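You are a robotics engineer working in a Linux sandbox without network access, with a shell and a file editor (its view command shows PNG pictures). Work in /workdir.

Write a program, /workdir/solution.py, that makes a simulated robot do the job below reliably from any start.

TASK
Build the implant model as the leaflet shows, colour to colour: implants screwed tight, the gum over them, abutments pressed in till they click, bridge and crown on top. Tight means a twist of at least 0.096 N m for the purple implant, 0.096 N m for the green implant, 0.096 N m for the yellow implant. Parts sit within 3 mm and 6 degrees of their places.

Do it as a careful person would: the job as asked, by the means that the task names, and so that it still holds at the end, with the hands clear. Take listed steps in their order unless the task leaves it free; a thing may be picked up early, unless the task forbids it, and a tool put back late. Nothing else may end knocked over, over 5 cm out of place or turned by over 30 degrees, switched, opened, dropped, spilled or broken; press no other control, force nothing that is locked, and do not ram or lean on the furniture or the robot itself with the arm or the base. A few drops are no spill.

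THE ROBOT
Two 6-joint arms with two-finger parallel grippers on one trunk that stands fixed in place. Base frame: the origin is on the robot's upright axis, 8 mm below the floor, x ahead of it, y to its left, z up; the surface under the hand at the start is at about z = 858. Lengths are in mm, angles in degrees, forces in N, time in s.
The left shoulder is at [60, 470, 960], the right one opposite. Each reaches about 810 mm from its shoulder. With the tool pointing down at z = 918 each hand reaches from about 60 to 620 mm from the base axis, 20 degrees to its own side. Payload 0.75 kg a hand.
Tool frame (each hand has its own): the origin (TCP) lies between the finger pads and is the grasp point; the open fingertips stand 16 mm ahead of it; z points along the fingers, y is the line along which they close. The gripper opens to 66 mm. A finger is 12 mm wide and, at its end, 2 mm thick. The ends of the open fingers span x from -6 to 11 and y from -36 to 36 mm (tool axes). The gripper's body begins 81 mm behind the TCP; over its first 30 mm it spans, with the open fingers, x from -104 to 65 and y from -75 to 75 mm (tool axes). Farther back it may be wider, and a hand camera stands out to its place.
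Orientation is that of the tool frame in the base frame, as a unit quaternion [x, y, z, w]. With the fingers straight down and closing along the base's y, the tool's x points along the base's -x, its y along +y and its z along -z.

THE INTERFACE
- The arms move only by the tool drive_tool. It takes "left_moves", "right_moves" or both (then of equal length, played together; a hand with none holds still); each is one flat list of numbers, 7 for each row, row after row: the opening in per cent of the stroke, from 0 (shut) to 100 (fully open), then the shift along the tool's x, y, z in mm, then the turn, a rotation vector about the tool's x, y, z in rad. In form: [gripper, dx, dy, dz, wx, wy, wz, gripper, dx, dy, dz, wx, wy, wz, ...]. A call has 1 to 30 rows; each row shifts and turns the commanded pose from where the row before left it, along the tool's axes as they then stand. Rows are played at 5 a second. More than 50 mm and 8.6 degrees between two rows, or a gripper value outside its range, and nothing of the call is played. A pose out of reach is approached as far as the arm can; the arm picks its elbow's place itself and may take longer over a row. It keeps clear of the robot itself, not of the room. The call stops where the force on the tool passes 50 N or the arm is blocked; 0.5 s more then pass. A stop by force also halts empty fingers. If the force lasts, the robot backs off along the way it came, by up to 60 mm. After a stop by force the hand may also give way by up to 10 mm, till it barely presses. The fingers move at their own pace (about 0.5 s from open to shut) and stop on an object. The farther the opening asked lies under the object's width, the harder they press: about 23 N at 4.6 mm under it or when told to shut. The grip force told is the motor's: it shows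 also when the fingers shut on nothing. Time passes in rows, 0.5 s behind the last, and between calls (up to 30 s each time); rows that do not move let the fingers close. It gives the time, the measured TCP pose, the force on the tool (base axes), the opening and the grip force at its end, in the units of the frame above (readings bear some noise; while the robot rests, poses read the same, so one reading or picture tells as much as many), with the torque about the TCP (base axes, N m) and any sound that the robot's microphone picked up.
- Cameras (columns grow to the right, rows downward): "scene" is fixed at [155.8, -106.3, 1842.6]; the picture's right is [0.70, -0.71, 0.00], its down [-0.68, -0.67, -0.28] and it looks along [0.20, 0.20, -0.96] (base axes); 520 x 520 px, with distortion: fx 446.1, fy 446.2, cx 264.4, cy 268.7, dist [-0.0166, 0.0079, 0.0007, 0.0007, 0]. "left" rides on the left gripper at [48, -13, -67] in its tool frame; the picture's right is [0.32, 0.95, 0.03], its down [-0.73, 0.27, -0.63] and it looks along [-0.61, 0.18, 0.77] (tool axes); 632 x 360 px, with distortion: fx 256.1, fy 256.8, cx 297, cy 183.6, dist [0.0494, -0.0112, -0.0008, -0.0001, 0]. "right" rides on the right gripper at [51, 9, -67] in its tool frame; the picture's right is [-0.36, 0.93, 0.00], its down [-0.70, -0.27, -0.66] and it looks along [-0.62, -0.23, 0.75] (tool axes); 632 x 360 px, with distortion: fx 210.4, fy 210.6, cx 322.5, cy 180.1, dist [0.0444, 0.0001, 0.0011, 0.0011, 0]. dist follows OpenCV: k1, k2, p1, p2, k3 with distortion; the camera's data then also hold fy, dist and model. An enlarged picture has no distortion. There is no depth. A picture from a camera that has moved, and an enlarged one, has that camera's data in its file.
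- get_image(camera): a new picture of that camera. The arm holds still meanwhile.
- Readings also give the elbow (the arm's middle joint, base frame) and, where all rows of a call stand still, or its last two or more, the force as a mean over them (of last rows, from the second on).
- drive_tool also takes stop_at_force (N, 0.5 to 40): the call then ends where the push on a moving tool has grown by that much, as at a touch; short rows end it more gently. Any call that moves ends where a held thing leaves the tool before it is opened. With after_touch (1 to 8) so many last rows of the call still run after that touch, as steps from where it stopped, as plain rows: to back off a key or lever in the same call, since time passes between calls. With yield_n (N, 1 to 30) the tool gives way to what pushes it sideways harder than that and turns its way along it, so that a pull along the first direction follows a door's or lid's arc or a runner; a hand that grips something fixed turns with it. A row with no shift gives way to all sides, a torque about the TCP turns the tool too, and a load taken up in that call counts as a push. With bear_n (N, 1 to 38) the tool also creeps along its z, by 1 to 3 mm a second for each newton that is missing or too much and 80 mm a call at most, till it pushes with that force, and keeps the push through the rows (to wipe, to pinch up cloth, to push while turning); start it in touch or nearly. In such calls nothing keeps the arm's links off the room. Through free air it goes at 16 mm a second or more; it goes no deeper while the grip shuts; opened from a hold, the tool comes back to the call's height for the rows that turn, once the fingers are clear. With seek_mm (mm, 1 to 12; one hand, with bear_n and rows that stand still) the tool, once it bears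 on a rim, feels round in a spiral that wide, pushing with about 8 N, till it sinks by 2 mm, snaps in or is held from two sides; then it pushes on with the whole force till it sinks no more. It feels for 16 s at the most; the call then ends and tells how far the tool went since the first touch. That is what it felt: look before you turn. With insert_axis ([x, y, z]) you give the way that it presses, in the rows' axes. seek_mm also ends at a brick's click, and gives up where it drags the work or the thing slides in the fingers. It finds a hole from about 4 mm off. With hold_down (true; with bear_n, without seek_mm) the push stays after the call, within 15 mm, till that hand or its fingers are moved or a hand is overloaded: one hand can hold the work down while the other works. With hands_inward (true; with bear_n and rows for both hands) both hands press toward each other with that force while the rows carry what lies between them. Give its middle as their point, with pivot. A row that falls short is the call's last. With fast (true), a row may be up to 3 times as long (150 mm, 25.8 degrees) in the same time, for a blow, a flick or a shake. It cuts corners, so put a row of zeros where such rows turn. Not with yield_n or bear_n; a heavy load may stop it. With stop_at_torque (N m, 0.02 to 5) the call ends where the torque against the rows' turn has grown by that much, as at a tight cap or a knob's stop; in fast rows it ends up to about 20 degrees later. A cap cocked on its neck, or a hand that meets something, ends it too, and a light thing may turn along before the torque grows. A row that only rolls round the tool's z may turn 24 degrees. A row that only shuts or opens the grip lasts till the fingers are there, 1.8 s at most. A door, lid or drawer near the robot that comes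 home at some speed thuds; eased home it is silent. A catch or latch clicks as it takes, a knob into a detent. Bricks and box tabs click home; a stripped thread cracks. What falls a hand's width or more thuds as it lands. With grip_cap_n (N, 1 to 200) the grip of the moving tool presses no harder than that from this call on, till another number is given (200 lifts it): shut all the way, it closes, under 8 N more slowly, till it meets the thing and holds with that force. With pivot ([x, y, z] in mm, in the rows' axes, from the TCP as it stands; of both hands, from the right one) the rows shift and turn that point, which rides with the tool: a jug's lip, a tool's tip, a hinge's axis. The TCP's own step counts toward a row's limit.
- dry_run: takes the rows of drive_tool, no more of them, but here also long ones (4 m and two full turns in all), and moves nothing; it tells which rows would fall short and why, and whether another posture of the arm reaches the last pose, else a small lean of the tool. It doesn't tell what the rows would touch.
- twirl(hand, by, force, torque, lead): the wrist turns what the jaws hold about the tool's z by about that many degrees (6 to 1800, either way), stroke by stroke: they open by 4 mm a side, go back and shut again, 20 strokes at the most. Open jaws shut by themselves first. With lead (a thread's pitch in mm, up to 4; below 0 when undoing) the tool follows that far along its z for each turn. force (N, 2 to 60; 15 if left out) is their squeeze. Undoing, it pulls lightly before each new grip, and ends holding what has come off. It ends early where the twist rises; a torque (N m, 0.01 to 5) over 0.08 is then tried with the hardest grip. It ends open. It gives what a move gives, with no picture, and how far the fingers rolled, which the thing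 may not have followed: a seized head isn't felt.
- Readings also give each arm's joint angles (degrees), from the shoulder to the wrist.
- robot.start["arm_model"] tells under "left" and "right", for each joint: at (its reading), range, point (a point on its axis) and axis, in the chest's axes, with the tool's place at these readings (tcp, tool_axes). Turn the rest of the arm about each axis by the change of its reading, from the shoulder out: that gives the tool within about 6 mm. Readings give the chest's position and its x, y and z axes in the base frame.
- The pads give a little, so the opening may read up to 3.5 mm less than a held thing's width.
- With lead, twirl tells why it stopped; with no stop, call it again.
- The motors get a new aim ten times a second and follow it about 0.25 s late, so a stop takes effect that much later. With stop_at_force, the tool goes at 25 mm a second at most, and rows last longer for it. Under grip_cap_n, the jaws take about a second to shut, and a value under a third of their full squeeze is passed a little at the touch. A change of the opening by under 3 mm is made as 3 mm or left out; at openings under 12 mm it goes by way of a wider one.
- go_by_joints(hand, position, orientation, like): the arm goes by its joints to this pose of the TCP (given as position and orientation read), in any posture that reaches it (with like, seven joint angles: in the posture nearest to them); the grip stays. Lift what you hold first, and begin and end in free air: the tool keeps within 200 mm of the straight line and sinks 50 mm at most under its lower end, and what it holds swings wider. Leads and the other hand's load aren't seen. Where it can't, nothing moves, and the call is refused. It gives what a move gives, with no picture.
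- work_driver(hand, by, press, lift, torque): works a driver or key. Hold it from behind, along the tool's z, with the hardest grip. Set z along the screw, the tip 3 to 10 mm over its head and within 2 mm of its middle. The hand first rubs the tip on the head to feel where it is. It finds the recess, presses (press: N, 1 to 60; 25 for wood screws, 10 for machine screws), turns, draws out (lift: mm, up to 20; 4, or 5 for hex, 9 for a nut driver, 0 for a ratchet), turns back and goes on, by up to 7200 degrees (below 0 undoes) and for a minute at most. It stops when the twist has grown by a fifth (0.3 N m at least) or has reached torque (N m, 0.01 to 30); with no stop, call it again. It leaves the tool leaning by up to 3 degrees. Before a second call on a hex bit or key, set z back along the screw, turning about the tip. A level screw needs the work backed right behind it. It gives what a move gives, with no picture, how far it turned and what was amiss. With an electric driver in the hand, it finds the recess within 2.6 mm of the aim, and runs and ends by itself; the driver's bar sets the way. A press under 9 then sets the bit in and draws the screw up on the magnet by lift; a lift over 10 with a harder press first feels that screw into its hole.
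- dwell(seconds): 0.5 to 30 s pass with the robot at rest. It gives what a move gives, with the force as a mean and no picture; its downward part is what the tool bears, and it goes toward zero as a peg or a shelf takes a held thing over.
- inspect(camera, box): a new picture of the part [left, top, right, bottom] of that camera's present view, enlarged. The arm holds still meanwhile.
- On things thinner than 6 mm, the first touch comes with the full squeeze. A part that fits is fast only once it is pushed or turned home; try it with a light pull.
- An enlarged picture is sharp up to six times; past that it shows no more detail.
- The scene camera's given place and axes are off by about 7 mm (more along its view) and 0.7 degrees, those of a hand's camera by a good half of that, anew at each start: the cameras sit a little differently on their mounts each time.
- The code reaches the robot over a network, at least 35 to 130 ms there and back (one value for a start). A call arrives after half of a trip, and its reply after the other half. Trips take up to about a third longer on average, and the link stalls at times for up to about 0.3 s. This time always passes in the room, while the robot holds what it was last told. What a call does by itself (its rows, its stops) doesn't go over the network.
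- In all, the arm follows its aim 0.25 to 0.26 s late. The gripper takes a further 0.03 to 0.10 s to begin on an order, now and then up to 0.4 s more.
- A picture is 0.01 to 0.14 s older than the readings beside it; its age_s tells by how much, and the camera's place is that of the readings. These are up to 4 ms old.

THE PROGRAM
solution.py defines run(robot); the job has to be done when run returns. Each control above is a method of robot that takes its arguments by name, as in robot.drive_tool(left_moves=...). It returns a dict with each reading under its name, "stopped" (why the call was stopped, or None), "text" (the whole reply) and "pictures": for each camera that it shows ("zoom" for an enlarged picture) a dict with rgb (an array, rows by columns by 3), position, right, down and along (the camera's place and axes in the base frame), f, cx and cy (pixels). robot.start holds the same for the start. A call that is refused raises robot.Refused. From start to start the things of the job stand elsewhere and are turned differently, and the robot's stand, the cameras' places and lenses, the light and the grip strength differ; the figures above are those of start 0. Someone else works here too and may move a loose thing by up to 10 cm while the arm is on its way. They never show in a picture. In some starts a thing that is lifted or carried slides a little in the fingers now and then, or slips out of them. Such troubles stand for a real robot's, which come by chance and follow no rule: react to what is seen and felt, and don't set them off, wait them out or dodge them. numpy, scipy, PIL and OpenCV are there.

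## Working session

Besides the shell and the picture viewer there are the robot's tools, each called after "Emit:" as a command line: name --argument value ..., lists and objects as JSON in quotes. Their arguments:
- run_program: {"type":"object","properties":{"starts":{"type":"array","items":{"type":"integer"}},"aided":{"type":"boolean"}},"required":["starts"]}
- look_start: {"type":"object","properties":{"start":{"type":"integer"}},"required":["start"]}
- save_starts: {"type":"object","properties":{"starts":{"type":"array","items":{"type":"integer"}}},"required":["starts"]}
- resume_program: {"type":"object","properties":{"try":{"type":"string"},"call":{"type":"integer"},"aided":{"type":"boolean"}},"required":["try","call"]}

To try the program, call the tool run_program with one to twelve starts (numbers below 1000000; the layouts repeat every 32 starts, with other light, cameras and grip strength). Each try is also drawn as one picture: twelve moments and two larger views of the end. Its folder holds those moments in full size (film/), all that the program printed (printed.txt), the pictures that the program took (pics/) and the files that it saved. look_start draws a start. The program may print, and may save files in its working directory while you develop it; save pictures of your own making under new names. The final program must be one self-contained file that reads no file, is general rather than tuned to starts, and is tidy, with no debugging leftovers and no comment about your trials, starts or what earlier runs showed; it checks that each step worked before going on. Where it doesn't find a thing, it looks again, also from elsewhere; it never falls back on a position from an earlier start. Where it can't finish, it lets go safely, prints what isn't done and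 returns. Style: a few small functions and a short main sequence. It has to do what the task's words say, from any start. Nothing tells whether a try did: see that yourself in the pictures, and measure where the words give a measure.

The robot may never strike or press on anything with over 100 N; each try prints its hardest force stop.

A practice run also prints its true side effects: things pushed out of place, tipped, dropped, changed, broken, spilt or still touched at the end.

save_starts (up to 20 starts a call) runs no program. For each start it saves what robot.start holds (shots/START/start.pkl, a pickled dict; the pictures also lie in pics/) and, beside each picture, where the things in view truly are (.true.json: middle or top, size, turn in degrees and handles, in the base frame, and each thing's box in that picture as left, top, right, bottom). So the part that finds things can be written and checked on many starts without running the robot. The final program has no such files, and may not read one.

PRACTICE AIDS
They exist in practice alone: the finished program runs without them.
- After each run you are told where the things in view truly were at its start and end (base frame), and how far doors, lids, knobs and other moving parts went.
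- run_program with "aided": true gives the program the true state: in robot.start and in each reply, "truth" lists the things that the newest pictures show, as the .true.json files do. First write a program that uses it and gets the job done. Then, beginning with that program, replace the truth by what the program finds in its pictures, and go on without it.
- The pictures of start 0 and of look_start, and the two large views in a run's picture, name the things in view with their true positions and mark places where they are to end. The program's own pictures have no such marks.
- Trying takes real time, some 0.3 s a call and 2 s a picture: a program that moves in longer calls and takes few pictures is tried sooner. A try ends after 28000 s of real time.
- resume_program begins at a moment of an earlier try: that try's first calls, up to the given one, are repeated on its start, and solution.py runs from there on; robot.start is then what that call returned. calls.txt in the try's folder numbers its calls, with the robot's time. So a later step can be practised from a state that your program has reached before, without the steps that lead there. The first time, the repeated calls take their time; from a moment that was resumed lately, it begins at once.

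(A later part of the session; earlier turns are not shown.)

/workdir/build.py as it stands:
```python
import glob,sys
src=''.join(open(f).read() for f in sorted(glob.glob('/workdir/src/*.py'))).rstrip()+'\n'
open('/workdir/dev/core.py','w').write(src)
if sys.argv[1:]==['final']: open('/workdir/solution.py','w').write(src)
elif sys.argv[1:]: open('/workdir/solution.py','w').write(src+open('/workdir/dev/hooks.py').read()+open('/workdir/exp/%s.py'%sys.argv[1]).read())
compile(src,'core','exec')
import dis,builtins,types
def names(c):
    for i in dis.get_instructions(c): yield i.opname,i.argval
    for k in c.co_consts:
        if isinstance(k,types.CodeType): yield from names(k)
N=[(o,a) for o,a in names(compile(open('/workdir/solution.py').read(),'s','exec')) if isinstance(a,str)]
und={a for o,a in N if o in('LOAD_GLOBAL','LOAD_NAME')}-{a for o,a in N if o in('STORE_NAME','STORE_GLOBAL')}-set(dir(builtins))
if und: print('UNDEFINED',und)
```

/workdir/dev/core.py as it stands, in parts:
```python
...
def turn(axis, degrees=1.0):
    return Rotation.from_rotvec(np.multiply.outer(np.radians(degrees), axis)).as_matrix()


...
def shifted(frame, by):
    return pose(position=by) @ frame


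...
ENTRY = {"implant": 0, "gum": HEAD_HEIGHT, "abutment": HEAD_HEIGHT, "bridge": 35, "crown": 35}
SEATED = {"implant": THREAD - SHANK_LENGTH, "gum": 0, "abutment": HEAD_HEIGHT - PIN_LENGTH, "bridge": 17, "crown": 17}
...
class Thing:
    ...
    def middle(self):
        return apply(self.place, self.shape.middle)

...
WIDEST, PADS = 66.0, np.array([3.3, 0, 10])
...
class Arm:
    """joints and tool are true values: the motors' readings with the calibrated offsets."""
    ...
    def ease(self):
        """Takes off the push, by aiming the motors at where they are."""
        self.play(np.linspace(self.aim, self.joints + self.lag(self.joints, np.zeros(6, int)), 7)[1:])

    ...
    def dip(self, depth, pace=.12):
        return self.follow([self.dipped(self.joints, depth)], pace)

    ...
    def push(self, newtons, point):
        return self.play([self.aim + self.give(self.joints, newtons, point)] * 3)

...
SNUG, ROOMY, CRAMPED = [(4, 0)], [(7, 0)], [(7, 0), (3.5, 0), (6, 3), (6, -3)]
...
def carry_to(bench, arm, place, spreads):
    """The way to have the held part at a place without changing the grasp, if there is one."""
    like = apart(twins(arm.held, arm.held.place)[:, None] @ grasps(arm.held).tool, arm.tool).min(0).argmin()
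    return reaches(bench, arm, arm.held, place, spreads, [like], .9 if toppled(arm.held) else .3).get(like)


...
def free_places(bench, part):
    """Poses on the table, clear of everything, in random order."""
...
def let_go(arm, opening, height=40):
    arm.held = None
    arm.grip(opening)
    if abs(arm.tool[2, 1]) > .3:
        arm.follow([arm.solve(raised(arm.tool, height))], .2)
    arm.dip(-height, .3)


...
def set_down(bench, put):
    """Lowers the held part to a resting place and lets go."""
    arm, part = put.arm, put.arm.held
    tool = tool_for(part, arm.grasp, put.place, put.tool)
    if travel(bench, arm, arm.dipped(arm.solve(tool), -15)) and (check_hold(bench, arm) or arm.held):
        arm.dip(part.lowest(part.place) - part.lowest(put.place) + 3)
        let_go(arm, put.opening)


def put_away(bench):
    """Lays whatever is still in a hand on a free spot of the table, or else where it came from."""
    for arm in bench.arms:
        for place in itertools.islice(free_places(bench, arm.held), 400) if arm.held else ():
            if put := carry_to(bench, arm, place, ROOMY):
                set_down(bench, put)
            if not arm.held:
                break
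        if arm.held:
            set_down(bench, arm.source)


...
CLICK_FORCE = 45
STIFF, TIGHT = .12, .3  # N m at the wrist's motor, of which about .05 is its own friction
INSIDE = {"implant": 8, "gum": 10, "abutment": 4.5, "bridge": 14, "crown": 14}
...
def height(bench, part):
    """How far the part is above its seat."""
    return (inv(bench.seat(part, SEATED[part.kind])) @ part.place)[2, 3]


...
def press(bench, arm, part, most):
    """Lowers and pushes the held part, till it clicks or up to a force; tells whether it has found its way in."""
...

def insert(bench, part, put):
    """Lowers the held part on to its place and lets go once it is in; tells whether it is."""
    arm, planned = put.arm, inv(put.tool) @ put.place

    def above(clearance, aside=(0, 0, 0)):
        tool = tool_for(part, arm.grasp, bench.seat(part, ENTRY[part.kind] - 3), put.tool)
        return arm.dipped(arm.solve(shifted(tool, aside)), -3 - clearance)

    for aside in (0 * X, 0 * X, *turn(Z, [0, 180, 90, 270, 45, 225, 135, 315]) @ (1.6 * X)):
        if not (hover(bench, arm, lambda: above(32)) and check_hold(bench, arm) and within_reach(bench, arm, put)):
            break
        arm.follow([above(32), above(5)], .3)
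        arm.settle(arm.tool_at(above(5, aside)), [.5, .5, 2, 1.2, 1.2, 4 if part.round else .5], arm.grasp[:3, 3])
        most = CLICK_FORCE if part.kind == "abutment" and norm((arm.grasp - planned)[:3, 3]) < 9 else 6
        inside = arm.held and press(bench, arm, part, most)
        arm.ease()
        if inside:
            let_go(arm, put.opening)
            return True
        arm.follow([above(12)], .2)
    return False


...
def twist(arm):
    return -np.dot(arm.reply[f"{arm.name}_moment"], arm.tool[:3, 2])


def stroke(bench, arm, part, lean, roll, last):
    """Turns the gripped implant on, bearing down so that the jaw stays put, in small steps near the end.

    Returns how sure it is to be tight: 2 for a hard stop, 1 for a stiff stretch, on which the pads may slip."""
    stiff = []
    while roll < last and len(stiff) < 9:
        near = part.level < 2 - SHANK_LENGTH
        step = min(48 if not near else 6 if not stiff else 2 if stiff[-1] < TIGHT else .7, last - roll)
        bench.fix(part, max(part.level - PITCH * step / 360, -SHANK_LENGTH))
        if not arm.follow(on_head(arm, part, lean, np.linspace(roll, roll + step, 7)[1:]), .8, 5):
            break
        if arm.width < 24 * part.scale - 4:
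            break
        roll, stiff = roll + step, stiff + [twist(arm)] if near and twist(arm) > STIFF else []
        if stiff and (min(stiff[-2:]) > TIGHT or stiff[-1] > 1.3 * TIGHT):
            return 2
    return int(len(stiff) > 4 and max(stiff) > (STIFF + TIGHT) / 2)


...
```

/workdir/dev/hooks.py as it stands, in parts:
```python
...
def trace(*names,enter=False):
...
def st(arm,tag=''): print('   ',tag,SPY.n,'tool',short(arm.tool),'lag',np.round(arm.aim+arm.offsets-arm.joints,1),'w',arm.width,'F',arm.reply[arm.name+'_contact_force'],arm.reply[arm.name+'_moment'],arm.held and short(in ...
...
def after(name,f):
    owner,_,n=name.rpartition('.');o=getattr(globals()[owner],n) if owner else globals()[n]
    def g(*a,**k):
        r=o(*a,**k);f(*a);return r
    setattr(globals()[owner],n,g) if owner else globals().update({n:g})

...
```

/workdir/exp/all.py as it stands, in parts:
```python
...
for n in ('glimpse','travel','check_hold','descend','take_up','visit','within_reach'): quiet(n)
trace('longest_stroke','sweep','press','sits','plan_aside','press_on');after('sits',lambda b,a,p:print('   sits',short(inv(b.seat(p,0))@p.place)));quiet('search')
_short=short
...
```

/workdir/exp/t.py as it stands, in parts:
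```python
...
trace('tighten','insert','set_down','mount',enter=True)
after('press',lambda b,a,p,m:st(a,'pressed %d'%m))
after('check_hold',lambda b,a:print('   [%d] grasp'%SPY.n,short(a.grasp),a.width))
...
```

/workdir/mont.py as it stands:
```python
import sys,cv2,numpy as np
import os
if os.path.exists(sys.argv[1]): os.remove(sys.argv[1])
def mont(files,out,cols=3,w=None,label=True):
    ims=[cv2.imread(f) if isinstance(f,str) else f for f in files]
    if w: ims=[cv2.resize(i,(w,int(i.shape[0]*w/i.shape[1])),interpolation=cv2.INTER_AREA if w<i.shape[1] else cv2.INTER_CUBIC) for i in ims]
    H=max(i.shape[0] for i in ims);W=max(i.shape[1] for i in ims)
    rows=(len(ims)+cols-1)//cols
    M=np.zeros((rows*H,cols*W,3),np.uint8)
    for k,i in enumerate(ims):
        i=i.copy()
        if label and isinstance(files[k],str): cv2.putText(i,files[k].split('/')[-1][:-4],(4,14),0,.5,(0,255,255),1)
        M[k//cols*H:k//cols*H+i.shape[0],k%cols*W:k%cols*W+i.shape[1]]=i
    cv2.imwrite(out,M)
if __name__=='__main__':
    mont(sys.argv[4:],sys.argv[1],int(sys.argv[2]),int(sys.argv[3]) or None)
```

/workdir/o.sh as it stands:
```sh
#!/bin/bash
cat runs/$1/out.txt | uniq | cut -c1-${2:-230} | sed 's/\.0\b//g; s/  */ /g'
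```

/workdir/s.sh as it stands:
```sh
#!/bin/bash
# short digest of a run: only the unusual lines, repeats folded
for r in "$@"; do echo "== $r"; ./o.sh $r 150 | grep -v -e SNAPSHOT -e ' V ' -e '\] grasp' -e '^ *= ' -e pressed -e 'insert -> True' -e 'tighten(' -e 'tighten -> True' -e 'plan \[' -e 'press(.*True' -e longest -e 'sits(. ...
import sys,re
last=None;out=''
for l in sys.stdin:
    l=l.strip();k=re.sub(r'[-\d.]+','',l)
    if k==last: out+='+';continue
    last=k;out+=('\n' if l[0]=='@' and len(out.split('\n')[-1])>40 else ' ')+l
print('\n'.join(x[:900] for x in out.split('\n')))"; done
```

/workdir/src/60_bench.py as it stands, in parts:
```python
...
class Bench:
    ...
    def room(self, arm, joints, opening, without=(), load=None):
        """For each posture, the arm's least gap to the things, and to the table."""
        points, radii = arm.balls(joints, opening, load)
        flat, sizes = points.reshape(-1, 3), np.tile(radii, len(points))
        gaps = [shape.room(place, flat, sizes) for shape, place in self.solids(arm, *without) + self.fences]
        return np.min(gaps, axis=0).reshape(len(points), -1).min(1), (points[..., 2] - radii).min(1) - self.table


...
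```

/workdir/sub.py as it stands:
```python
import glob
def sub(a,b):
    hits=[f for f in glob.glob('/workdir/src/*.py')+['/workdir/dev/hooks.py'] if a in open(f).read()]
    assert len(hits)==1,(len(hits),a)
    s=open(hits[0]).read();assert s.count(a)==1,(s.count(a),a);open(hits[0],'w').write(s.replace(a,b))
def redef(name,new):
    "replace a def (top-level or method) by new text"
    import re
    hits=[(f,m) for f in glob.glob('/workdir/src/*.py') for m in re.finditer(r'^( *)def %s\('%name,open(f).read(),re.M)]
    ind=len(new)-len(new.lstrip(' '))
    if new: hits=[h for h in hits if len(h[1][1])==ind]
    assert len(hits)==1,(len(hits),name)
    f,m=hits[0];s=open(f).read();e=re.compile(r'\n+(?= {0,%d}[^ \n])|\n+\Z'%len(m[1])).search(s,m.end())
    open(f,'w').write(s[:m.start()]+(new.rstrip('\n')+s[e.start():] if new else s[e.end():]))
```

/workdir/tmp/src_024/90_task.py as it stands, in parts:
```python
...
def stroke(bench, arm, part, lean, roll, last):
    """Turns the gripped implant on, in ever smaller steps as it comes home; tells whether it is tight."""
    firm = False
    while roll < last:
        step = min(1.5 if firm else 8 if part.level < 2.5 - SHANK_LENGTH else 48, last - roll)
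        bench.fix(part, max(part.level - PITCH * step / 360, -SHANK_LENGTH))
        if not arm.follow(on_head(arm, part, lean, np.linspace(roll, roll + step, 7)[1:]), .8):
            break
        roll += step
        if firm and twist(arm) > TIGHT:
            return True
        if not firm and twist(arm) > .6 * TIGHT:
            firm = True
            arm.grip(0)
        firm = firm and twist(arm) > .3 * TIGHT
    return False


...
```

View /workdir/tmp/m.png

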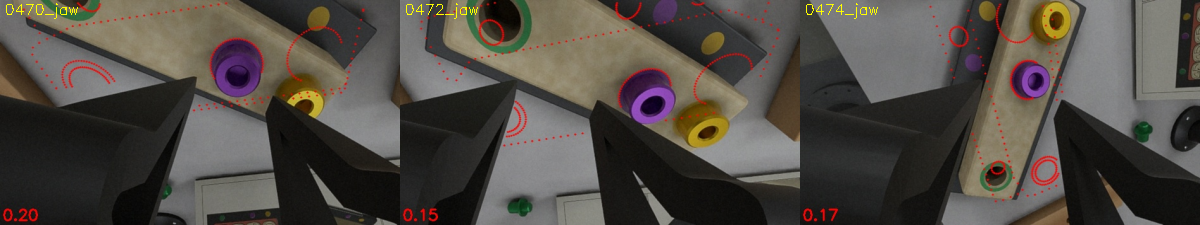

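```bash
cd /workdir && ./o.sh 042_start105 200 | sed -n '/^\[714/,/^\[919/p' | grep -v -e 'stopped in row' -e SNAP | cut -c1-175 | awk '!/travel/ || c++<3'; awk '$1>=812 && $1<=830' runs/042_start105/moves.txt | sed 's/  */ /g' | cut -c1-150
```

```text
[714 1127s] mount(green abutment)
 = green abutment [561.9 8.6 862.1] t103.6/142 h-36.8 | err [-1.5 -0.6 -7.5] true [548, 20, 857] 103 -168
 [719] plan [561.9 8.6 862.1] t103.6/142 h-36.8 (<-12.5 left [552. 13. 868.] t29 o33 w21> <-6.3 left [450. 170. 868.] t28 o35 w21>) stage 3.3s
 [719] plan [561.9 8.6 862.1] t103.6/142 h-36.8 (<-12.5 left [552. 13. 868.] t29 o33 w21> <-6.3 left [450. 170. 868.] t28 o35 w21>) stage 4.0s
 [721] plan [564. 8.5 861.7] t104/142 h-30.8 (<-13.7 left [546. 22. 866.] t29 o20 w13> <-3.6 left [445. 210. 867.] t28 o27 w13>) stage 4.0s
 [729] grasp [-16. 0.2 15.6] t105.6/0 h6.2 11.9
 [729 1156s] set_down(<-3.6 left [445. 210. 867.] t28 o27 w13>)
 [731] grasp [-15.9 0.3 15.6] t105.8/0 h6.1 11.9
 = green abutment [433.2 193.2 861. ] t102.3/56 h-115.4 | err [ 1.6 0. -8.2] true [435, 207, 857] 103 106
 [739] plan [433.2 193.2 861. ] t102.3/56 h-115.4 (<-0.3 left [449. 217. 863.] t27 o27 w13> <-4.5 left [ 410. -119. 936.] t75 o21 w13>) GOAL 1.8s
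 [741] plan [433. 193.8 860.3] t101.8/56 h-114.8 (<1.7 left [449. 217. 863.] t27 o27 w13> <-4.5 left [ 410. -119. 936.] t75 o21 w13>) GOAL 3.2s
 [748] grasp [24.2 0.3 15.9] t104.3/-180 h-171.7 11.9
 [748 1190s] insert(green abutment <-4.5 left [ 410. -119. 936.] t75 o21 w13>)
 [752] grasp [24.1 0.3 16. ] t104.3/-180 h-171.7 11.9
 [761 1210s] press(left green abutment 45) -> False
 pressed 45 761 tool [ 407. -120.5 944.3] t104.4/-29 h150.3 lag [-0.1 1.5 0.8 -1.1 -1. -0.4] w 11.9 F [-1.6, -1.1, 17.9] [0.04, -0.2, 0.34] [ 1. 0.3 12.9] t0.2/1 h69.1
 [767] grasp [24. 0.4 15.8] t103.8/-180 h-171.4 11.9
 [778 1230s] press(left green abutment 45) -> False
 pressed 45 778 tool [ 408. -119.2 942. ] t103.2/-29 h150.4 lag [-0.2 1.4 0.9 -0.7 -1. -0.4] w 11.9 F [0.2, 2.8, 15.3] [0.03, -0.28, 0.14] [-0.2 1.9 11.1] t0.9/-85 h69.1
 [784] grasp [24. 0.4 15.6] t103.2/-180 h-171 11.9
 [790 1245s] press(left green abutment 45) -> False
 pressed 45 790 tool [ 408.8 -119.7 941.9] t102.7/-28 h149.3 lag [-0.1 1.3 1.1 -0.7 -1.2 -0.7] w 11.9 F [-3.1, 2.8, 17.1] [0.12, -0.11, 0.39] [-0.1 2.9 10.9] t1/-62 h69.7
 [796] grasp [24. 0.5 15. ] t101.6/-180 h-169.8 11.9
 [803 1261s] press(left green abutment 45) -> False
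 pressed 45 803 tool [ 406.8 -120.2 943.2] t101.7/-30 h150.5 lag [-0.2 1.5 1.2 -1. -0.9 -0.3] w 11.9 F [2.1, -4.5, 17.2] [-0.08, -0.34, 0.32] [ 1.2 0.6 12.6] t0.3/-47 h68.1
 [809] grasp [23.9 0.5 14.4] t100.1/-180 h-168.3 11.9
 [817 1278s] press(left green abutment 45) -> False
 pressed 45 817 tool [ 408.3 -118.1 940.8] t100.1/-29 h149.5 lag [-0.3 1.3 1.1 -1. -1.1 -0.2] w 11.9 F [-0.2, 4.4, 16.8] [-0.18, -0.26, 0.43] [-1.5 1.6 10.6] t0.6/-34 h69.1
 <818 drive_tool> heard: snap
 [823 1287s] travel(left [ -70.7 44.7 70.8 106.3 43.2 -121.4]) -> False
 insert -> False
 [823 1287s] set_down(<-1.1 left [475. 213. 866.] t20 o27 w13>)
 [825 1290s] travel(left [-36.8 45.3 56.7 12.3 95.9 31.6]) -> False
 [825 1290s] set_down(<-1.1 left [479. 216. 866.] t20 o27 w13>)
 [827 1293s] travel(left [-33.3 49.3 49.1 5.3 102.4 13.2]) -> False
 [827 1293s] set_down(<-1.1 left [461. 237. 866.] t20 o27 w13>)
 [829 1296s] set_down(<-3.2 left [570. 197. 866.] t20 o27 w13>)
 [831 1299s] set_down(<-1.1 left [579. 206. 866.] t20 o27 w13>)
 [833 1302s] set_down(<-2.5 left [532. 196. 866.] t20 o27 w13>)
 [835 1305s] set_down(<-1.1 left [523. 212. 866.] t20 o27 w13>)
 [837 1308s] set_down(<-1.1 left [425. 198. 866.] t20 o27 w13>)
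 [839 1311s] set_down(<-1.1 left [429. 190. 866.] t20 o27 w13>)
 [841 1314s] set_down(<-1.1 left [425. 196. 866.] t20 o27 w13>)
 [843 1317s] set_down(<-1.1 left [576. 212. 866.] t20 o27 w13>)
 [845 1320s] set_down(<-1.1 left [487. 263. 866.] t20 o27 w13>)
 [847 1323s] set_down(<-1.1 left [479. 263. 866.] t20 o27 w13>)
 [849 1326s] set_down(<-1.1 left [491. 262. 866.] t20 o27 w13>)
 [851 1329s] set_down(<-1.1 left [456. 219. 866.] t20 o27 w13>)
 [853 1332s] set_down(<-1.1 left [449. 227. 866.] t20 o27 w13>)
 [855 1334s] set_down(<-1.1 left [433. 205. 866.] t20 o27 w13>)
 [857 1337s] set_down(<-1.1 left [459. 212. 866.] t20 o27 w13>)
 [859 1340s] set_down(<-1.1 left [454. 188. 866.] t20 o27 w13>)
 [861 1343s] set_down(<-1.1 left [479. 233. 866.] t20 o27 w13>)
 [863 1346s] set_down(<-2.3 left [501. 220. 866.] t20 o27 w13>)
 [865 1349s] set_down(<-1.1 left [474. 218. 866.] t20 o27 w13>)
 [867 1352s] set_down(<-1.1 left [464. 196. 866.] t20 o27 w13>)
 [870] grasp [23.7 0.2 16.3] t104.7/180 h-171.8 11.9
 = green abutment [443.3 216.3 860.1] t98.5/-37 h148.6 | err [ 1.8 0.7 -8.8] true [449, 209, 857] 103 13
 [879] plan [443.3 216.3 860.1] t98.5/-37 h148.6 (<-0.8 left [466. 200. 864.] t24 o27 w13> <-4.5 left [ 388. -119. 936.] t75 o21 w13>) GOAL 1.2s
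 [881] plan [444.7 215.6 860.4] t101.9/-37 h141.1 (<0.1 left [467. 199. 863.] t27 o27 w13> <-4.5 left [ 388. -119. 936.] t75 o21 w13>) GOAL 1.2s
 [889] grasp [23.4 0.3 15.5] t104.6/180 h179.1 11.9
 [889 1388s] insert(green abutment <-4.5 left [ 388. -119. 936.] t75 o21 w13>)
 [892 1396s] glimpse(left jaw) -> False
 [896] grasp [23.4 0.3 15.5] t104.6/-180 h179.3 11.9
 [901 1415s] press(left green abutment 45) -> False
 pressed 45 901 tool [ 388.2 -119.3 941.4] t105/-39 h142 lag [-0.3 1.7 0.7 -1.4 -1.3 0.6] w 11.9 F [-1.5, 1.6, 18.8] [0.02, -0.07, 0.19] [-0.1 1.1 11.4] t0.5/161 h69.1
 <902 drive_tool> heard: snap
 <904 drive_tool> heard: pop
 [905 1421s] glimpse(left jaw) -> False
 [909] grasp [23.3 0.1 16.6] t107.5/180 h179.6 11.9
 <916 drive_tool> heard: snap
 [916 1443s] press(left green abutment 45) -> True
 pressed 45 916 tool [ 371.8 -141.1 935.7] t107.1/-39 h139.1 lag [-0.3 1.2 0.7 -1.5 -0.4 0.5] w 11.9 F [3.3, -8.5, 13.6] [-0.19, -0.29, 0.4] [-0.7 0.9 5. ] t0/-154 h71.8
 insert -> True
[919 1448s] mount(bridge)
812 nudge settle l [419.6, -103.3, 947.0] [ 69.6 46.2 72.1 -104.6 45.2 120.3] 11.9 F [-0.5, 0.6, -1.6] [-0.07, -0.16, 0.26]
813 nudge settle l [419.7, -103.9, 947.8] [ 69.6 46.2 72.1 -105.1 45.2 120.5] 11.9 F [-0.6, -0.1, -0.7] [0.0, 0.01, 0.21]
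814 follow dip l [420.2, -104.3, 941.2] [ 69.5 46.9 72.1 -105.7 45.2 120.5] 11.9 F [-3.4, 8.2, 7.4] [-0.06, 0.03, -0.02]
815 push press l [420.7, -104.5, 940.7] [ 69.4 46.9 72. -105.6 44.9 120.4] 11.9 F [1.6, -1.4, 10.3] [-0.09, -0.25, 0.34]
816 push press l [421.1, -104.1, 940.4] [ 69.4 47. 72. -105.8 44.9 120.8] 11.9 F [1.2, 0.7, 13.8] [-0.12, -0.22, 0.38]
817 push press l [421.3, -104.1, 940.3] [ 69.3 47. 72. -105.8 44.8 120.6] 11.9 F [-0.2, 4.4, 16.8] [-0.18, -0.26, 0.43]
818 ease insert l [421.0, -104.5, 933.6] [ 69.3 47.4 72. -105.2 44.3 120.3] 11.9 F [0.3, 1.4, -1.9] [-0.19, 0.03, -0.21]
819 follow insert l [420.4, -104.4, 933.6] [ 69.5 47.4 71.6 -103.6 44.5 119.5] 11.9 F [2.9, -3.5, -15.2] [0.11, -0.09, -0.16]
820 follow travel l [416.3, -117.9, 933.7] [ 70.7 50. 65.8 -98. 45.6 114.5] 11.9 F [-5.9, 26.7, -9.4] [0.15, 0.06, -0.34]
822 follow travel l [407.2, -116.0, 933.6] [ 70.7 47.9 71. -104.9 44.1 120.3] 11.9 F [2.0, -2.2, -1.4] [0.04, -0.09, 0.18]
823 play follow l [407.2, -116.0, 933.6] [ 70.7 47.9 71. -104.9 44.1 120.3] 11.9 F [1.2, -2.8, -1.6] [-0.02, -0.13, 0.19]
824 follow travel l [407.0, -115.9, 933.6] [ 70.7 47.8 71.2 -105. 44. 120.4] 11.9 F [1.3, -4.0, -2.2] [0.04, -0.12, 0.19]
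825 play follow l [407.0, -115.9, 933.6] [ 70.7 47.8 71.2 -105. 44. 120.4] 11.9 F [4.7, -9.6, -2.6] [-0.01, -0.12, 0.07]
826 follow travel l [406.9, -115.8, 933.6] [ 70.7 47.7 71.3 -105. 43.9 120.4] 11.9 F [1.3, -3.8, -1.4] [0.07, -0.16, 0.24]
827 play follow l [406.9, -115.8, 933.6] [ 70.7 47.7 71.3 -105. 43.9 120.4] 11.9 F [4.9, -9.1, -2.8] [0.01, -0.15, 0.05]
828 follow travel l [406.7, -115.7, 933.7] [ 70.7 47.7 71.4 -104.9 43.8 120.4] 11.9 F [2.1, -3.5, -1.8] [0.01, -0.27, 0.21]
829 play follow l [406.8, -116.0, 933.7] [ 70.7 47.7 71.4 -104.9 43.8 120.3] 11.9 F [2.8, -3.7, -2.5] [-0.09, -0.27, 0.2]
830 follow travel l [406.6, -116.0, 933.8] [ 70.7 47.6 71.4 -104.6 43.7 120.1] 11.9 F [2.1, -3.7, -2.9] [-0.05, -0.26, 0.25]
```

```bash
cd /workdir && python mont.py tmp/m.png 3 400 $(ls runs/042_start105/fits/07[5-9]*_jaw.jpg | head -3) $(ls runs/039_start66/fits/0{68,69,70,71}*_jaw.jpg | head -3); ./o.sh 039_start66 200 | grep 'pressed 45' | sed 's/.*pressed 45 \([0-9]*\).*\(\[[^[]*\)$/\1 \2/'
```

```text
698 [-0.3 1.7 10.3] t0.7/-94 h80.7
712 [ 0.2 1.6 10.6] t0.4/-3 h79.8
725 [-0.3 2.8 10.5] t1/-71 h79.9
738 [ 0.9 -0.5 12.6] t0.6/28 h79.9
749 [-0.9 0.5 10.3] t0.2/7 h80.1
765 [ 3.5 0.6 12.6] t0.6/-49 h81
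777 [-1.4 0.6 4.4] t1.2/67 h80.8
840 [-0.3 2.4 10.2] t1.5/-54 h80.3
851 [-1.3 0.3 4.9] t0.9/67 h79.8
874 [-0.5 -1.4 4.2] t0.8/159 h120ls: cannot access 'runs/039_start66/fits/069*_jaw.jpg': No such file or directory
```

View /workdir/tmp/m.png

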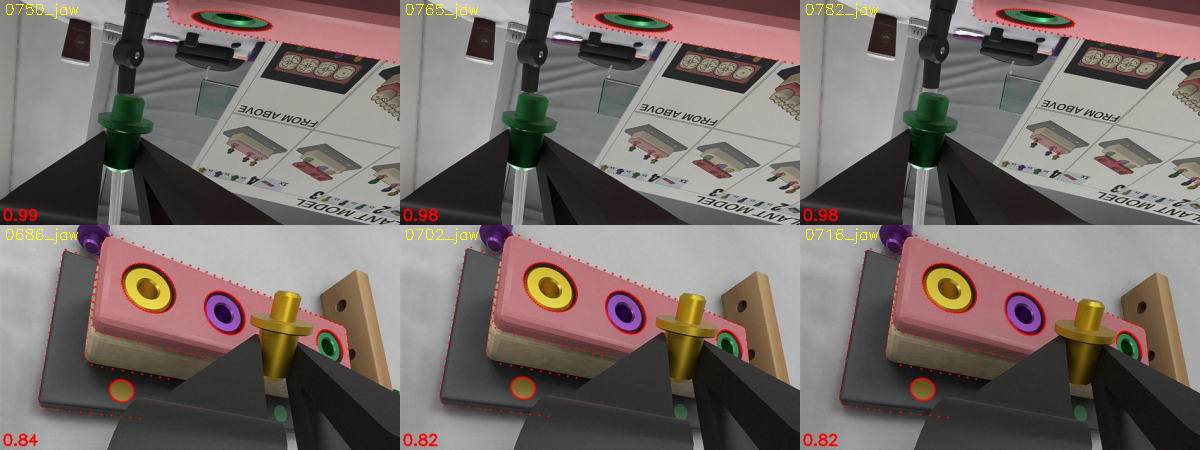

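```bash
cd /workdir && python - <<'EOF'
from sub import *
redef('press','''def press(bench, arm, part, least, most):
    """Lowers and pushes the held part, then eases off; tells whether it has found its way in.

    It gets the least force in any case, and once it is inside, up to the most or till it clicks."""
    clicks = arm.clicks
    arm.dip(height(bench, part))
    for force in range(0, most, 3):
        if not arm.held or arm.clicks > clicks or most < CLICK_FORCE and height(bench, part) < 1:
            break
        if force > least and height(bench, part) > INSIDE[part.kind] or not arm.push(3, part.middle()):
            break
    arm.ease()
    return arm.clicks > clicks or arm.held and height(bench, part) < INSIDE[part.kind]


def caught(bench, part):
    """Whether a part's foot has at least entered the mouth of its place."""
    return height(bench, part) < (ENTRY[part.kind] - SEATED[part.kind]) * part.scale - 1.5
''')
sub('''        inside = arm.held and press(bench, arm, part, most)
        arm.ease()
        if inside:
''','''        inside = arm.held and press(bench, arm, part, 6, most)
        if inside or arm.held and caught(bench, part) and press(bench, arm, part, 15, most):
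''')
sub('''        roll, stiff = roll + step, stiff + [twist(arm)] if near and twist(arm) > STIFF else []
''','''        roll += step
        stiff = stiff + [twist(arm)] if near and twist(arm) > STIFF or len(stiff) > 4 else []
''')
redef('put_away','''def lay_down(arm):
    """Lowers the held part on to whatever is under it and lets go."""
    before = np.inf
    while arm.tool[2, 3] < before - 3:
        before = arm.tool[2, 3]
        arm.dip(8)
    let_go(arm, arm.source.opening)


def put_away(bench):
    """Lays whatever is still in a hand on a free spot of the table, or where it came from, or right where it is."""
    for arm in (arm for arm in bench.arms if arm.held):
        puts = (carry_to(bench, arm, place, ROOMY) for place in itertools.islice(free_places(bench, arm.held), 400))
        for put in [*itertools.islice(filter(None, puts), 2), arm.source]:
            if arm.held:
                set_down(bench, put)
        if arm.held:
            lay_down(arm)
''')
s=open('exp/all.py').read().replace("after('press',lambda b,a,p,m:st(a,'pressed %d'%m))","after('press',lambda b,a,p,l,m:st(a,'pressed %d'%m))")
open('exp/all.py','w').write(s)
EOF
ls runs/042_start105/state_* runs/039_start66/state_* | xargs -n1 basename | tr '\n' ' '
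cat exp/all.py > exp/t.py; echo "RESUME='/workdir/runs/042_start105/state_739.pkl'
_m=mount
def mount(b,p):
    if p.kind=='bridge': raise Trouble('test')
    return _m(b,p)" >> exp/t.py; python build.py t
```

```text
state_272.pkl state_290.pkl state_441.pkl state_616.pkl state_642.pkl state_669.pkl state_785.pkl state_814.pkl state_859.pkl state_87.pkl state_882.pkl state_908.pkl state_112.pkl state_292.pkl state_464.pkl state_604.pkl state_626.pkl state_663.pkl state_691.pkl state_719.pkl state_739.pkl state_879.pkl state_89.pkl state_924.pkl state_951.pkl state_970.pkl 
```

Emit:
resume_program --try "042_start105" --call 739 --aided true

```text
start 105: the program ran to its end; ended at 1222 s after 34 calls; force stops 0; side effects: none; picture: runs/043_start105/film.png
truly, at the start (base frame, mm): gum mask middle [376.0, -290.0, 855.0], turned -9.0 degrees; single crown middle [501.0, 162.0, 863.0], turned 143.0 degrees; dental bridge middle [506.0, 310.0, 863.0], turned 151.0 degrees; purple implant middle [445.0, 229.0, 858.0], turned -117.0 degrees; green implant middle [522.0, -97.0, 858.0], turned 89.0 degrees; yellow implant middle [388.0, 83.0, 857.0], turned 112.0 degrees; green abutment middle [548.0, 20.0, 857.0], turned -168.0 degrees; yellow abutment middle [344.0, -116.0, 857.0], turned -40.0 degrees; purple abutment middle [315.0, -276.0, 862.0], turned 49.0 degrees; abutment stand middle [412.0, -224.0, 871.0], turned -137.0 degrees; jawbone model middle [429.0, -60.0, 875.0], turned -101.0 degrees; implant stand middle [476.0, 99.0, 865.0], turned -101.0 degrees; end lamp lower arm middle [678.0, -223.0, 1125.0], turned to 0.0 degrees (shut -30.0, open 30.0); end lamp swivel middle [644.0, -238.0, 893.0], turned to 0.0 degrees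 (shut -70.0, open 70.0)
truly, at the end (base frame, mm): gum mask middle [424.0, -63.0, 909.0], turned -101.0 degrees; single crown middle [501.0, 162.0, 863.0], turned 143.0 degrees; dental bridge middle [506.0, 310.0, 863.0], turned 151.0 degrees; purple implant middle [428.0, -42.0, 895.0], turned 153.0 degrees; green implant middle [413.0, -121.0, 895.0], turned -71.0 degrees; yellow implant middle [435.0, -3.0, 895.0], turned -116.0 degrees; green abutment middle [413.0, -121.0, 922.0], turned 137.0 degrees; yellow abutment middle [435.0, -3.0, 922.0], turned 3.0 degrees; purple abutment middle [428.0, -42.0, 922.0], turned -51.0 degrees; abutment stand middle [412.0, -224.0, 871.0], turned -137.0 degrees; jawbone model middle [424.0, -62.0, 875.0], turned -101.0 degrees
truly, parts that move: end lamp lower arm turns from -30 (shut) to 30 (open) degrees: 0 at the start, 0 to 0 on the way, 0 at the end; end lamp swivel turns from -70 (shut) to 70 (open) degrees: 0 at the start, 0 to 0 on the way, 0 at the end; syringe screw plunger turns from 0 (shut) to 360 (open) degrees: -0 at the start, -0 to -0 on the way, -0 at the end; syringe screw plunger turns from 0 (shut) to 360 (open) degrees: -0 at the start, -0 to -0 on the way, -0 at the end; syringe screw plunger turns from 0 (shut) to 360 (open) degrees: 0 at the start, 0 to 0 on the way, 0 at the end; syringe screw plunger turns from 0 (shut) to 360 (open) degrees: 0 at the start, 0 to 0 on the way, 0 at the end; syringe screw plunger turns from 0 (shut) to 360 (open) degrees: -0 at the start, -0 to -0 on the way, -0 at the end
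VERDICT 2 False
```

```bash
cd /workdir && ./o.sh 043 200 | grep -e press -e heard -e stopped -e Error| sed 's/.*pressed 45 \([0-9]*\).*\(\[[^[]*\)$/   \1 \2/'
```

```text
cat: runs/043/out.txt: No such file or directory
```

```bash
cd /workdir && ./o.sh 043_start105 200 | grep -e press -e heard -e stopped -e Error| sed 's/.*pressed 45 \([0-9]*\).*\(\[[^[]*\)$/   \1 \2/'; sed -i "s#042_start105/state_739#039_start66/state_669#" exp/t.py; python build.py t
```

```text
 <765 drive_tool> heard: snap
 [766 1214s] press(left green abutment 6 45) -> True
   766 [-1.3 1.1 4.3] t0.4/44 h70.7
```

Emit:
resume_program --try "039_start66" --call 669 --aided true

```text
start 66: the program ran to its end; ended at 1258 s after 113 calls; force stops 0; side effects: none; picture: runs/044_start66/film.png
truly, at the start (base frame, mm): gum mask middle [507.0, -304.0, 864.0], turned -167.0 degrees; single crown middle [536.0, 131.0, 873.0], turned -135.0 degrees; dental bridge middle [382.0, 352.0, 873.0], turned 172.0 degrees; purple implant middle [469.0, 99.0, 867.0], turned 51.0 degrees; green implant middle [411.0, 204.0, 868.0], turned 167.0 degrees; yellow implant middle [393.0, 298.0, 867.0], turned -26.0 degrees; green abutment middle [345.0, -263.0, 866.0], turned 147.0 degrees; yellow abutment middle [537.0, 81.0, 866.0], turned 69.0 degrees; purple abutment middle [464.0, 26.0, 866.0], turned -147.0 degrees; abutment stand middle [387.0, -197.0, 880.0], turned -121.0 degrees; jawbone model middle [385.0, -45.0, 884.0], turned -102.0 degrees; implant stand middle [379.0, 116.0, 874.0], turned -93.0 degrees; end lamp lower arm middle [649.0, -173.0, 1135.0], turned to 0.0 degrees (shut -30.0, open 30.0); end lamp swivel middle [616.0, -191.0, 903.0], turned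 to 0.0 degrees (shut -70.0, open 70.0); teaching lamp swivel middle [701.0, 598.0, 903.0], turned to -0.0 degrees (shut -70.0, open 70.0); teaching lamp lower arm middle [756.0, 615.0, 1119.0], turned to 0.0 degrees (shut -30.0, open 30.0)
truly, at the end (base frame, mm): gum mask middle [381.0, -43.0, 917.0], turned -100.0 degrees; single crown middle [536.0, 131.0, 873.0], turned -135.0 degrees; dental bridge middle [382.0, 352.0, 873.0], turned 172.0 degrees; purple implant middle [385.0, -23.0, 903.0], turned -120.0 degrees; green implant middle [372.0, -100.0, 903.0], turned -139.0 degrees; yellow implant middle [392.0, 15.0, 903.0], turned -130.0 degrees; green abutment middle [372.0, -100.0, 929.0], turned -176.0 degrees; yellow abutment middle [392.0, 15.0, 929.0], turned -99.0 degrees; purple abutment middle [385.0, -23.0, 929.0], turned 17.0 degrees; implant stand middle [358.0, 129.0, 874.0], turned -93.0 degrees; abutment stand middle [387.0, -197.0, 880.0], turned -121.0 degrees; jawbone model middle [382.0, -42.0, 884.0], turned -100.0 degrees
truly, parts that move: end lamp lower arm turns from -30 (shut) to 30 (open) degrees: 0 at the start, 0 to 0 on the way, 0 at the end; end lamp swivel turns from -70 (shut) to 70 (open) degrees: 0 at the start, 0 to 0 on the way, 0 at the end; teaching lamp swivel turns from -70 (shut) to 70 (open) degrees: -0 at the start, -0 to -0 on the way, -0 at the end; teaching lamp lower arm turns from -30 (shut) to 30 (open) degrees: 0 at the start, 0 to 0 on the way, 0 at the end; syringe screw plunger turns from 0 (shut) to 360 (open) degrees: -0 at the start, -0 to -0 on the way, -0 at the end; syringe screw plunger turns from 0 (shut) to 360 (open) degrees: -0 at the start, -0 to -0 on the way, -0 at the end; syringe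 screw plunger turns from 0 (shut) to 360 (open) degrees: -0 at the start, -0 to -0 on the way, -0 at the end
VERDICT 2 False
```

```bash
cd /workdir && ./o.sh 044_start66 200 | grep -e press -e heard -e stopped -e Error| sed 's/.*pressed 45 \([0-9]*\).*\(\[[^[]*\)$/   \1 \2/'
```

```text
 <695 drive_tool> heard: snap
 [696 1105s] press(left yellow abutment 6 45) -> True
   696 [-1.2 0.5 3.8] t0.7/35 h76.6
 <751 drive_tool> heard: snap
 [752 1208s] press(left purple abutment 6 45) -> True
   752 [-1.4 0.5 4.9] t0.7/14 h72.6
 <774 drive_tool> heard: snap
 [775 1249s] press(right green abutment 6 45) -> True
   775 [-0.2 -1.3 4.4] t0.4/142 h116.1
```

```bash
cd /workdir && cat >> exp/t.py <<'EOF'
_se=Arm.settle;CNT=collections.Counter()
def se(self,goal,*a,**k):
    if sys._getframe(1).f_code.co_name=='insert':
        CNT[self.held]+=1
        if CNT[self.held]<4: goal=shifted(goal,turn(Z,137*sum(CNT.values()))[:,0]*(2.6-.4*CNT[self.held]))
    return _se(self,goal,*a,**k)
Arm.settle=se
EOF
python build.py t
```

```text
(no output)
```

Emit:
resume_program --try "039_start66" --call 669 --aided true

```text
start 66: the program ran to its end; ended at 1432 s after 216 calls; force stops 0; side effects: none; picture: runs/045_start66/film.png
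truly, at the start (base frame, mm): gum mask middle [507.0, -304.0, 864.0], turned -167.0 degrees; single crown middle [536.0, 131.0, 873.0], turned -135.0 degrees; dental bridge middle [382.0, 352.0, 873.0], turned 172.0 degrees; purple implant middle [469.0, 99.0, 867.0], turned 51.0 degrees; green implant middle [411.0, 204.0, 868.0], turned 167.0 degrees; yellow implant middle [393.0, 298.0, 867.0], turned -26.0 degrees; green abutment middle [345.0, -263.0, 866.0], turned 147.0 degrees; yellow abutment middle [537.0, 81.0, 866.0], turned 69.0 degrees; purple abutment middle [464.0, 26.0, 866.0], turned -147.0 degrees; abutment stand middle [387.0, -197.0, 880.0], turned -121.0 degrees; jawbone model middle [385.0, -45.0, 884.0], turned -102.0 degrees; implant stand middle [379.0, 116.0, 874.0], turned -93.0 degrees; end lamp lower arm middle [649.0, -173.0, 1135.0], turned to 0.0 degrees (shut -30.0, open 30.0); end lamp swivel middle [616.0, -191.0, 903.0], turned to 0.0 degrees (shut -70.0, open 70.0); teaching lamp swivel middle [701.0, 598.0, 903.0], turned to -0.0 degrees (shut -70.0, open 70.0); teaching lamp lower arm middle [756.0, 615.0, 1119.0], turned to 0.0 degrees (shut -30.0, open 30.0)
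truly, at the end (base frame, mm): gum mask middle [381.0, -42.0, 917.0], turned -100.0 degrees; single crown middle [536.0, 131.0, 873.0], turned -135.0 degrees; dental bridge middle [382.0, 352.0, 873.0], turned 172.0 degrees; purple implant middle [385.0, -23.0, 903.0], turned -120.0 degrees; green implant middle [371.0, -100.0, 903.0], turned -139.0 degrees; yellow implant middle [391.0, 16.0, 903.0], turned -130.0 degrees; green abutment middle [371.0, -100.0, 929.0], turned -172.0 degrees; yellow abutment middle [391.0, 16.0, 929.0], turned -100.0 degrees; purple abutment middle [385.0, -23.0, 929.0], turned 18.0 degrees; implant stand middle [358.0, 129.0, 874.0], turned -93.0 degrees; abutment stand middle [387.0, -197.0, 880.0], turned -121.0 degrees; jawbone model middle [381.0, -42.0, 884.0], turned -100.0 degrees
truly, parts that move: end lamp lower arm turns from -30 (shut) to 30 (open) degrees: 0 at the start, 0 to 0 on the way, 0 at the end; end lamp swivel turns from -70 (shut) to 70 (open) degrees: 0 at the start, 0 to 0 on the way, 0 at the end; teaching lamp swivel turns from -70 (shut) to 70 (open) degrees: -0 at the start, -0 to -0 on the way, -0 at the end; teaching lamp lower arm turns from -30 (shut) to 30 (open) degrees: 0 at the start, 0 to 0 on the way, 0 at the end; syringe screw plunger turns from 0 (shut) to 360 (open) degrees: -0 at the start, -0 to -0 on the way, -0 at the end
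VERDICT 2 False
```

```bash
cd /workdir && ./o.sh 045_start66 200 | grep -e press -e heard -e stopped -e Error| sed 's/.*pressed 45 \([0-9]*\).*\(\[[^[]*\)$/   \1 \2/'
```

```text
 [704 1116s] press(left yellow abutment 6 45) -> False
   704 [-0.3 -1.2 11.7] t1.5/-85 h77.2
 [721 1148s] press(left yellow abutment 6 45) -> False
   721 [ 2.6 1.9 11.8] t0.9/-92 h76.5
 [733 1174s] press(left yellow abutment 6 45) -> False
   733 [-1.1 2.3 10.6] t1/-40 h77.5
 <740 drive_tool> heard: snap
 [741 1185s] press(left yellow abutment 15 45) -> True
   741 [-1.3 1.1 2.8] t1.9/38 h76.5
 [803 1300s] press(left purple abutment 6 45) -> False
   803 [ 1.6 -1.2 11.5] t0.7/-57 h78.5
 [821 1332s] press(left purple abutment 6 45) -> False
   821 [ 1. 3.2 10.5] t0.8/-71 h81
 [829 1343s] press(left purple abutment 15 45) -> True
   829 [-0.9 2.5 4. ] t1/14 h80.4
 <838 drive_tool> heard: snap
 [840 1364s] press_on(purple abutment 45) -> None
 [865 1406s] press(right green abutment 6 45) -> False
   865 [-2.6 -0.4 9.3] t0.4/78 h118
 <877 drive_tool> heard: snap
 [878 1423s] press(right green abutment 15 45) -> True
   878 [-0.4 -2. 1.4] t4.2/118 h119
```

```bash
cd /workdir; for f in runs/0{24,27,28,30,34,39,40,42}_*/out.txt; do awk -v f=$f '/mount\(/{m=$3" "$4} /left the tool|leaves the tool/{print substr(f,6,13), m, $1}' $f; done; ./o.sh 039_start75 170 | sed -n '/mount(gum/,/mount(yellow ab/p' | grep -v SNAP | head -24
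```

```text
024_start13/o mount(gum)  <451
024_start4/ou mount(yellow implant) <91
024_start8/ou mount(purple implant) <418
027_start4/ou mount(purple implant) <289
028_start5/ou mount(purple implant) <656
028_start5/ou mount(purple implant) <743
030_start21/o mount(bridge)  <867
039_start64/o mount(gum)  <569
042_start110/ mount(green implant) <408
[532 854s] mount(gum)
 = gum [ 482.6 -409.2 852.5] t0.2/168 h155.5 | err [-1.8 1. -0.3] true [485, -407, 859] 0 156
 [537] plan [ 482.6 -409.2 852.5] t0.2/168 h155.5 (<-0 right [ 467. -402. 870.] t0 o58 w44> <-1.1 right [ 421. -147. 922.] t0 o52 w44>) GOAL 0.2s
 [539] plan [ 482.7 -409.4 850.5] t0/163 h155.8 (<2 right [ 467. -402. 868.] t0 o58 w44> <-1.1 right [ 421. -147. 922.] t0 o52 w44>) GOAL 0.2s
 [546] grasp [16.6 -0.7 17.4] t179.4/54 h-179.7 43.8
 [546 873s] insert(gum <-1.1 right [ 421. -147. 922.] t0 o52 w44>)
 [551] grasp [16.5 -0.6 17.1] t179.7/57 h-179.8 44
 [555 892s] press(right gum 6) -> True
 pressed 6 555 tool [ 421.2 -145.8 923.4] t179.4/-166 h85.4 lag [ 0. -0.1 -0.4 -0. 0. -0. ] w 44 F [-4.4, -3.4, 3] [0.13, 0.06, 0] [ 0.4 -0.5 0.8] t1.1/132
 insert -> True
 [559] low score sits 0
 [561 899s] glimpse(right gum) -> False
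 [563 902s] glimpse(right gum) -> False
 [565 904s] glimpse(right gum) -> False
 [565 904s] visit(right gum [ 41.6 23.6 75.3 0.3 76.2 136.3]) -> False
 [565 904s] sits(right gum) -> False
 sits [-0.1 -0.1 0.7] t0.9/125 h0
 [573 921s] press_on(gum 15) -> None
 [575] low score sits 0
 [577 927s] glimpse(right gum) -> False
 [579 928s] glimpse(right gum) -> False
 [581 932s] glimpse(right gum) -> False
 [581 932s] visit(right gum [ 30.8 4.6 95.8 27.2 59.6 116.3]) -> False
 [581 932s] sits(right gum) -> False
```

```bash
cd /workdir && awk '$1>=552 && $1<=560' runs/039_start75/moves.txt | sed 's/  */ /g' | cut -c1-150; python mont.py tmp/m.png 3 400 runs/039_start75/pics/{548,551,559}_zoom.png 2>&1 | tail -1; ls runs/039_start75/pics | grep '^5[4-6].*png' | tr '\n' ' '; ./o.sh 039_start75 170 | grep '= gum'
```

```text
552 follow insert r [421.4, -141.5, 942.4] [ 41.3 26.4 75.2 2.5 76.2 135.4] 44.0 F [-8.8, -8.9, -2.2] [0.06, -0.07, 0.0]
553 nudge settle r [421.5, -141.6, 940.5] [ 41.3 26.6 75.2 2.6 76.2 135.1] 44.0 F [-1.0, -1.0, 2.5] [-0.25, 0.18, -0.02]
554 nudge settle r [420.9, -140.7, 940.7] [ 41.3 26.6 75.2 2.8 76.1 135.1] 44.0 F [5.3, 4.5, -5.1] [0.23, -0.22, -0.03]
555 follow dip r [420.3, -141.3, 924.6] [ 41.3 28.5 75.3 2.8 76.1 135.1] 44.0 F [-4.4, -3.4, 3.0] [0.13, 0.06, 0.0]
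556 ease insert r [420.6, -140.9, 924.4] [ 41.2 28.5 75.3 2.9 75.9 135.1] 44.0 F [0.9, 1.6, -2.3] [0.18, -0.29, -0.02]
557 grip let_go r [421.9, -141.7, 924.4] [ 41.1 28.5 75.3 2.8 75.7 135.1] 51.9 F [3.9, 2.0, -1.6] [0.09, -0.28, -0.02]
558 follow dip r [423.7, -140.9, 967.5] [ 41.1 23.4 75.2 2.8 75.6 135.1] 51.9 F [12.2, 9.9, 0.4] [-0.17, 0.07, 0.02]
560 follow travel r [424.0, -140.8, 967.5] [ 41.1 23.4 75.3 2.7 75.5 135.1] 51.9 F [1.6, 0.5, -1.8] [0.15, -0.23, -0.01]
AttributeError: 'NoneType' object has no attribute 'shape'
549_zoom.png  = gum [ 482.6 -409.2 852.5] t0.2/168 h155.5 | err [-1.9 1. -0.1] true [485, -407, 859] 0 156
 = gum [ 482.6 -409.2 852.5] t0.2/168 h155.5 | err [-1.8 1. -0.3] true [485, -407, 859] 0 156
 = gum [ 506.7 -134.6 852.9] t0.5/125 h-94.1 | err [-1.5 1.3 -0.2] true [508, -133, 859] 180 -94
```

```bash
cd /workdir && ls runs/039_start75/fits | grep '^05[4-6].*jpg' | tr '\n' ' '; python mont.py tmp/m.png 2 480 runs/039_start75/fits/{0548_jaw,0551_gum,0559_gum,0563_gum}.jpg; sed -n '554,560p' runs/039_start75/calls.txt | cut -c1-200
```

```text
0546_gum.jpg 0549_jaw.jpg 0551_gum.jpg 0559_gum.jpg 0561_gum.jpg 0563_gum.jpg 0565_gum.jpg 554 890.2 s drive_tool
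555 892.2 s drive_tool
556 894.1 s drive_tool
557 895.4 s drive_tool
558 897.4 s drive_tool
559 897.6 s inspect
560 899.1 s drive_tool[ WARN:0@0.008] global loadsave.cpp:275 findDecoder imread_('runs/039_start75/fits/0548_jaw.jpg'): can't open/read file: check file path/integrity
Traceback (most recent call last):
  File "/workdir/mont.py", line 16, in <module>
    mont(sys.argv[4:],sys.argv[1],int(sys.argv[2]),int(sys.argv[3]) or None)
    ~~~~^^^^^^^^^^^^^^^^^^^^^^^^^^^^^^^^^^^^^^^^^^^^^^^^^^^^^^^^^^^^^^^^^^^^
  File "/workdir/mont.py", line 6, in mont
    if w: ims=[cv2.resize(i,(w,int(i.shape[0]*w/i.shape[1])),interpolation=cv2.INTER_AREA if w<i.shape[1] else cv2.INTER_CUBIC) for i in ims]
                                   ^^^^^^^
AttributeError: 'NoneType' object has no attribute 'shape'
```

View /workdir/tmp/m.png

```text
The path /workdir/tmp/m.png does not exist. Please provide a valid path.
```

```bash
cd /workdir && python mont.py tmp/m.png 2 480 runs/039_start75/fits/{0549_jaw,0551_gum,0559_gum,0563_gum}.jpg
```

```text
(no output)
```

View /workdir/tmp/m.png

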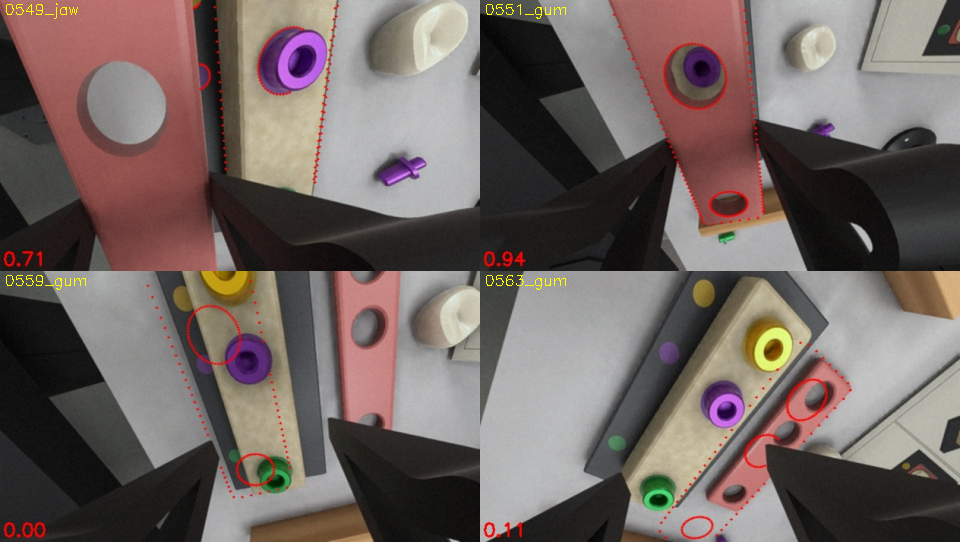

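```bash
cd /workdir && python - <<'EOF'
from sub import *
sub('''def insert(bench, part, put):''','''def roomiest(bench, arm, part):
    """The opening that keeps the fingers farthest from both the part and its surroundings."""
    def least_gap(opening):
        return min(bench.room(arm, arm.joints[None], opening, [part])[0][0], (opening - arm.source.width) / 2).round()

    return max(np.minimum(arm.source.width + np.array([20, 16, 12, 8]), WIDEST), key=least_gap)


def insert(bench, part, put):''')
sub('''            let_go(arm, put.opening)
            return True''','''            let_go(arm, roomiest(bench, arm, part))
            return True''')
s=open('exp/all.py').read().replace("trace('longest_stroke',","trace('roomiest','longest_stroke',")
open('exp/all.py','w').write(s)
EOF
sed -i "s/-e longest /-e longest -e roomiest /" s.sh
python build.py all; rm -rf tmp/src_046; cp -r src tmp/src_046
```

```text
(no output)
```

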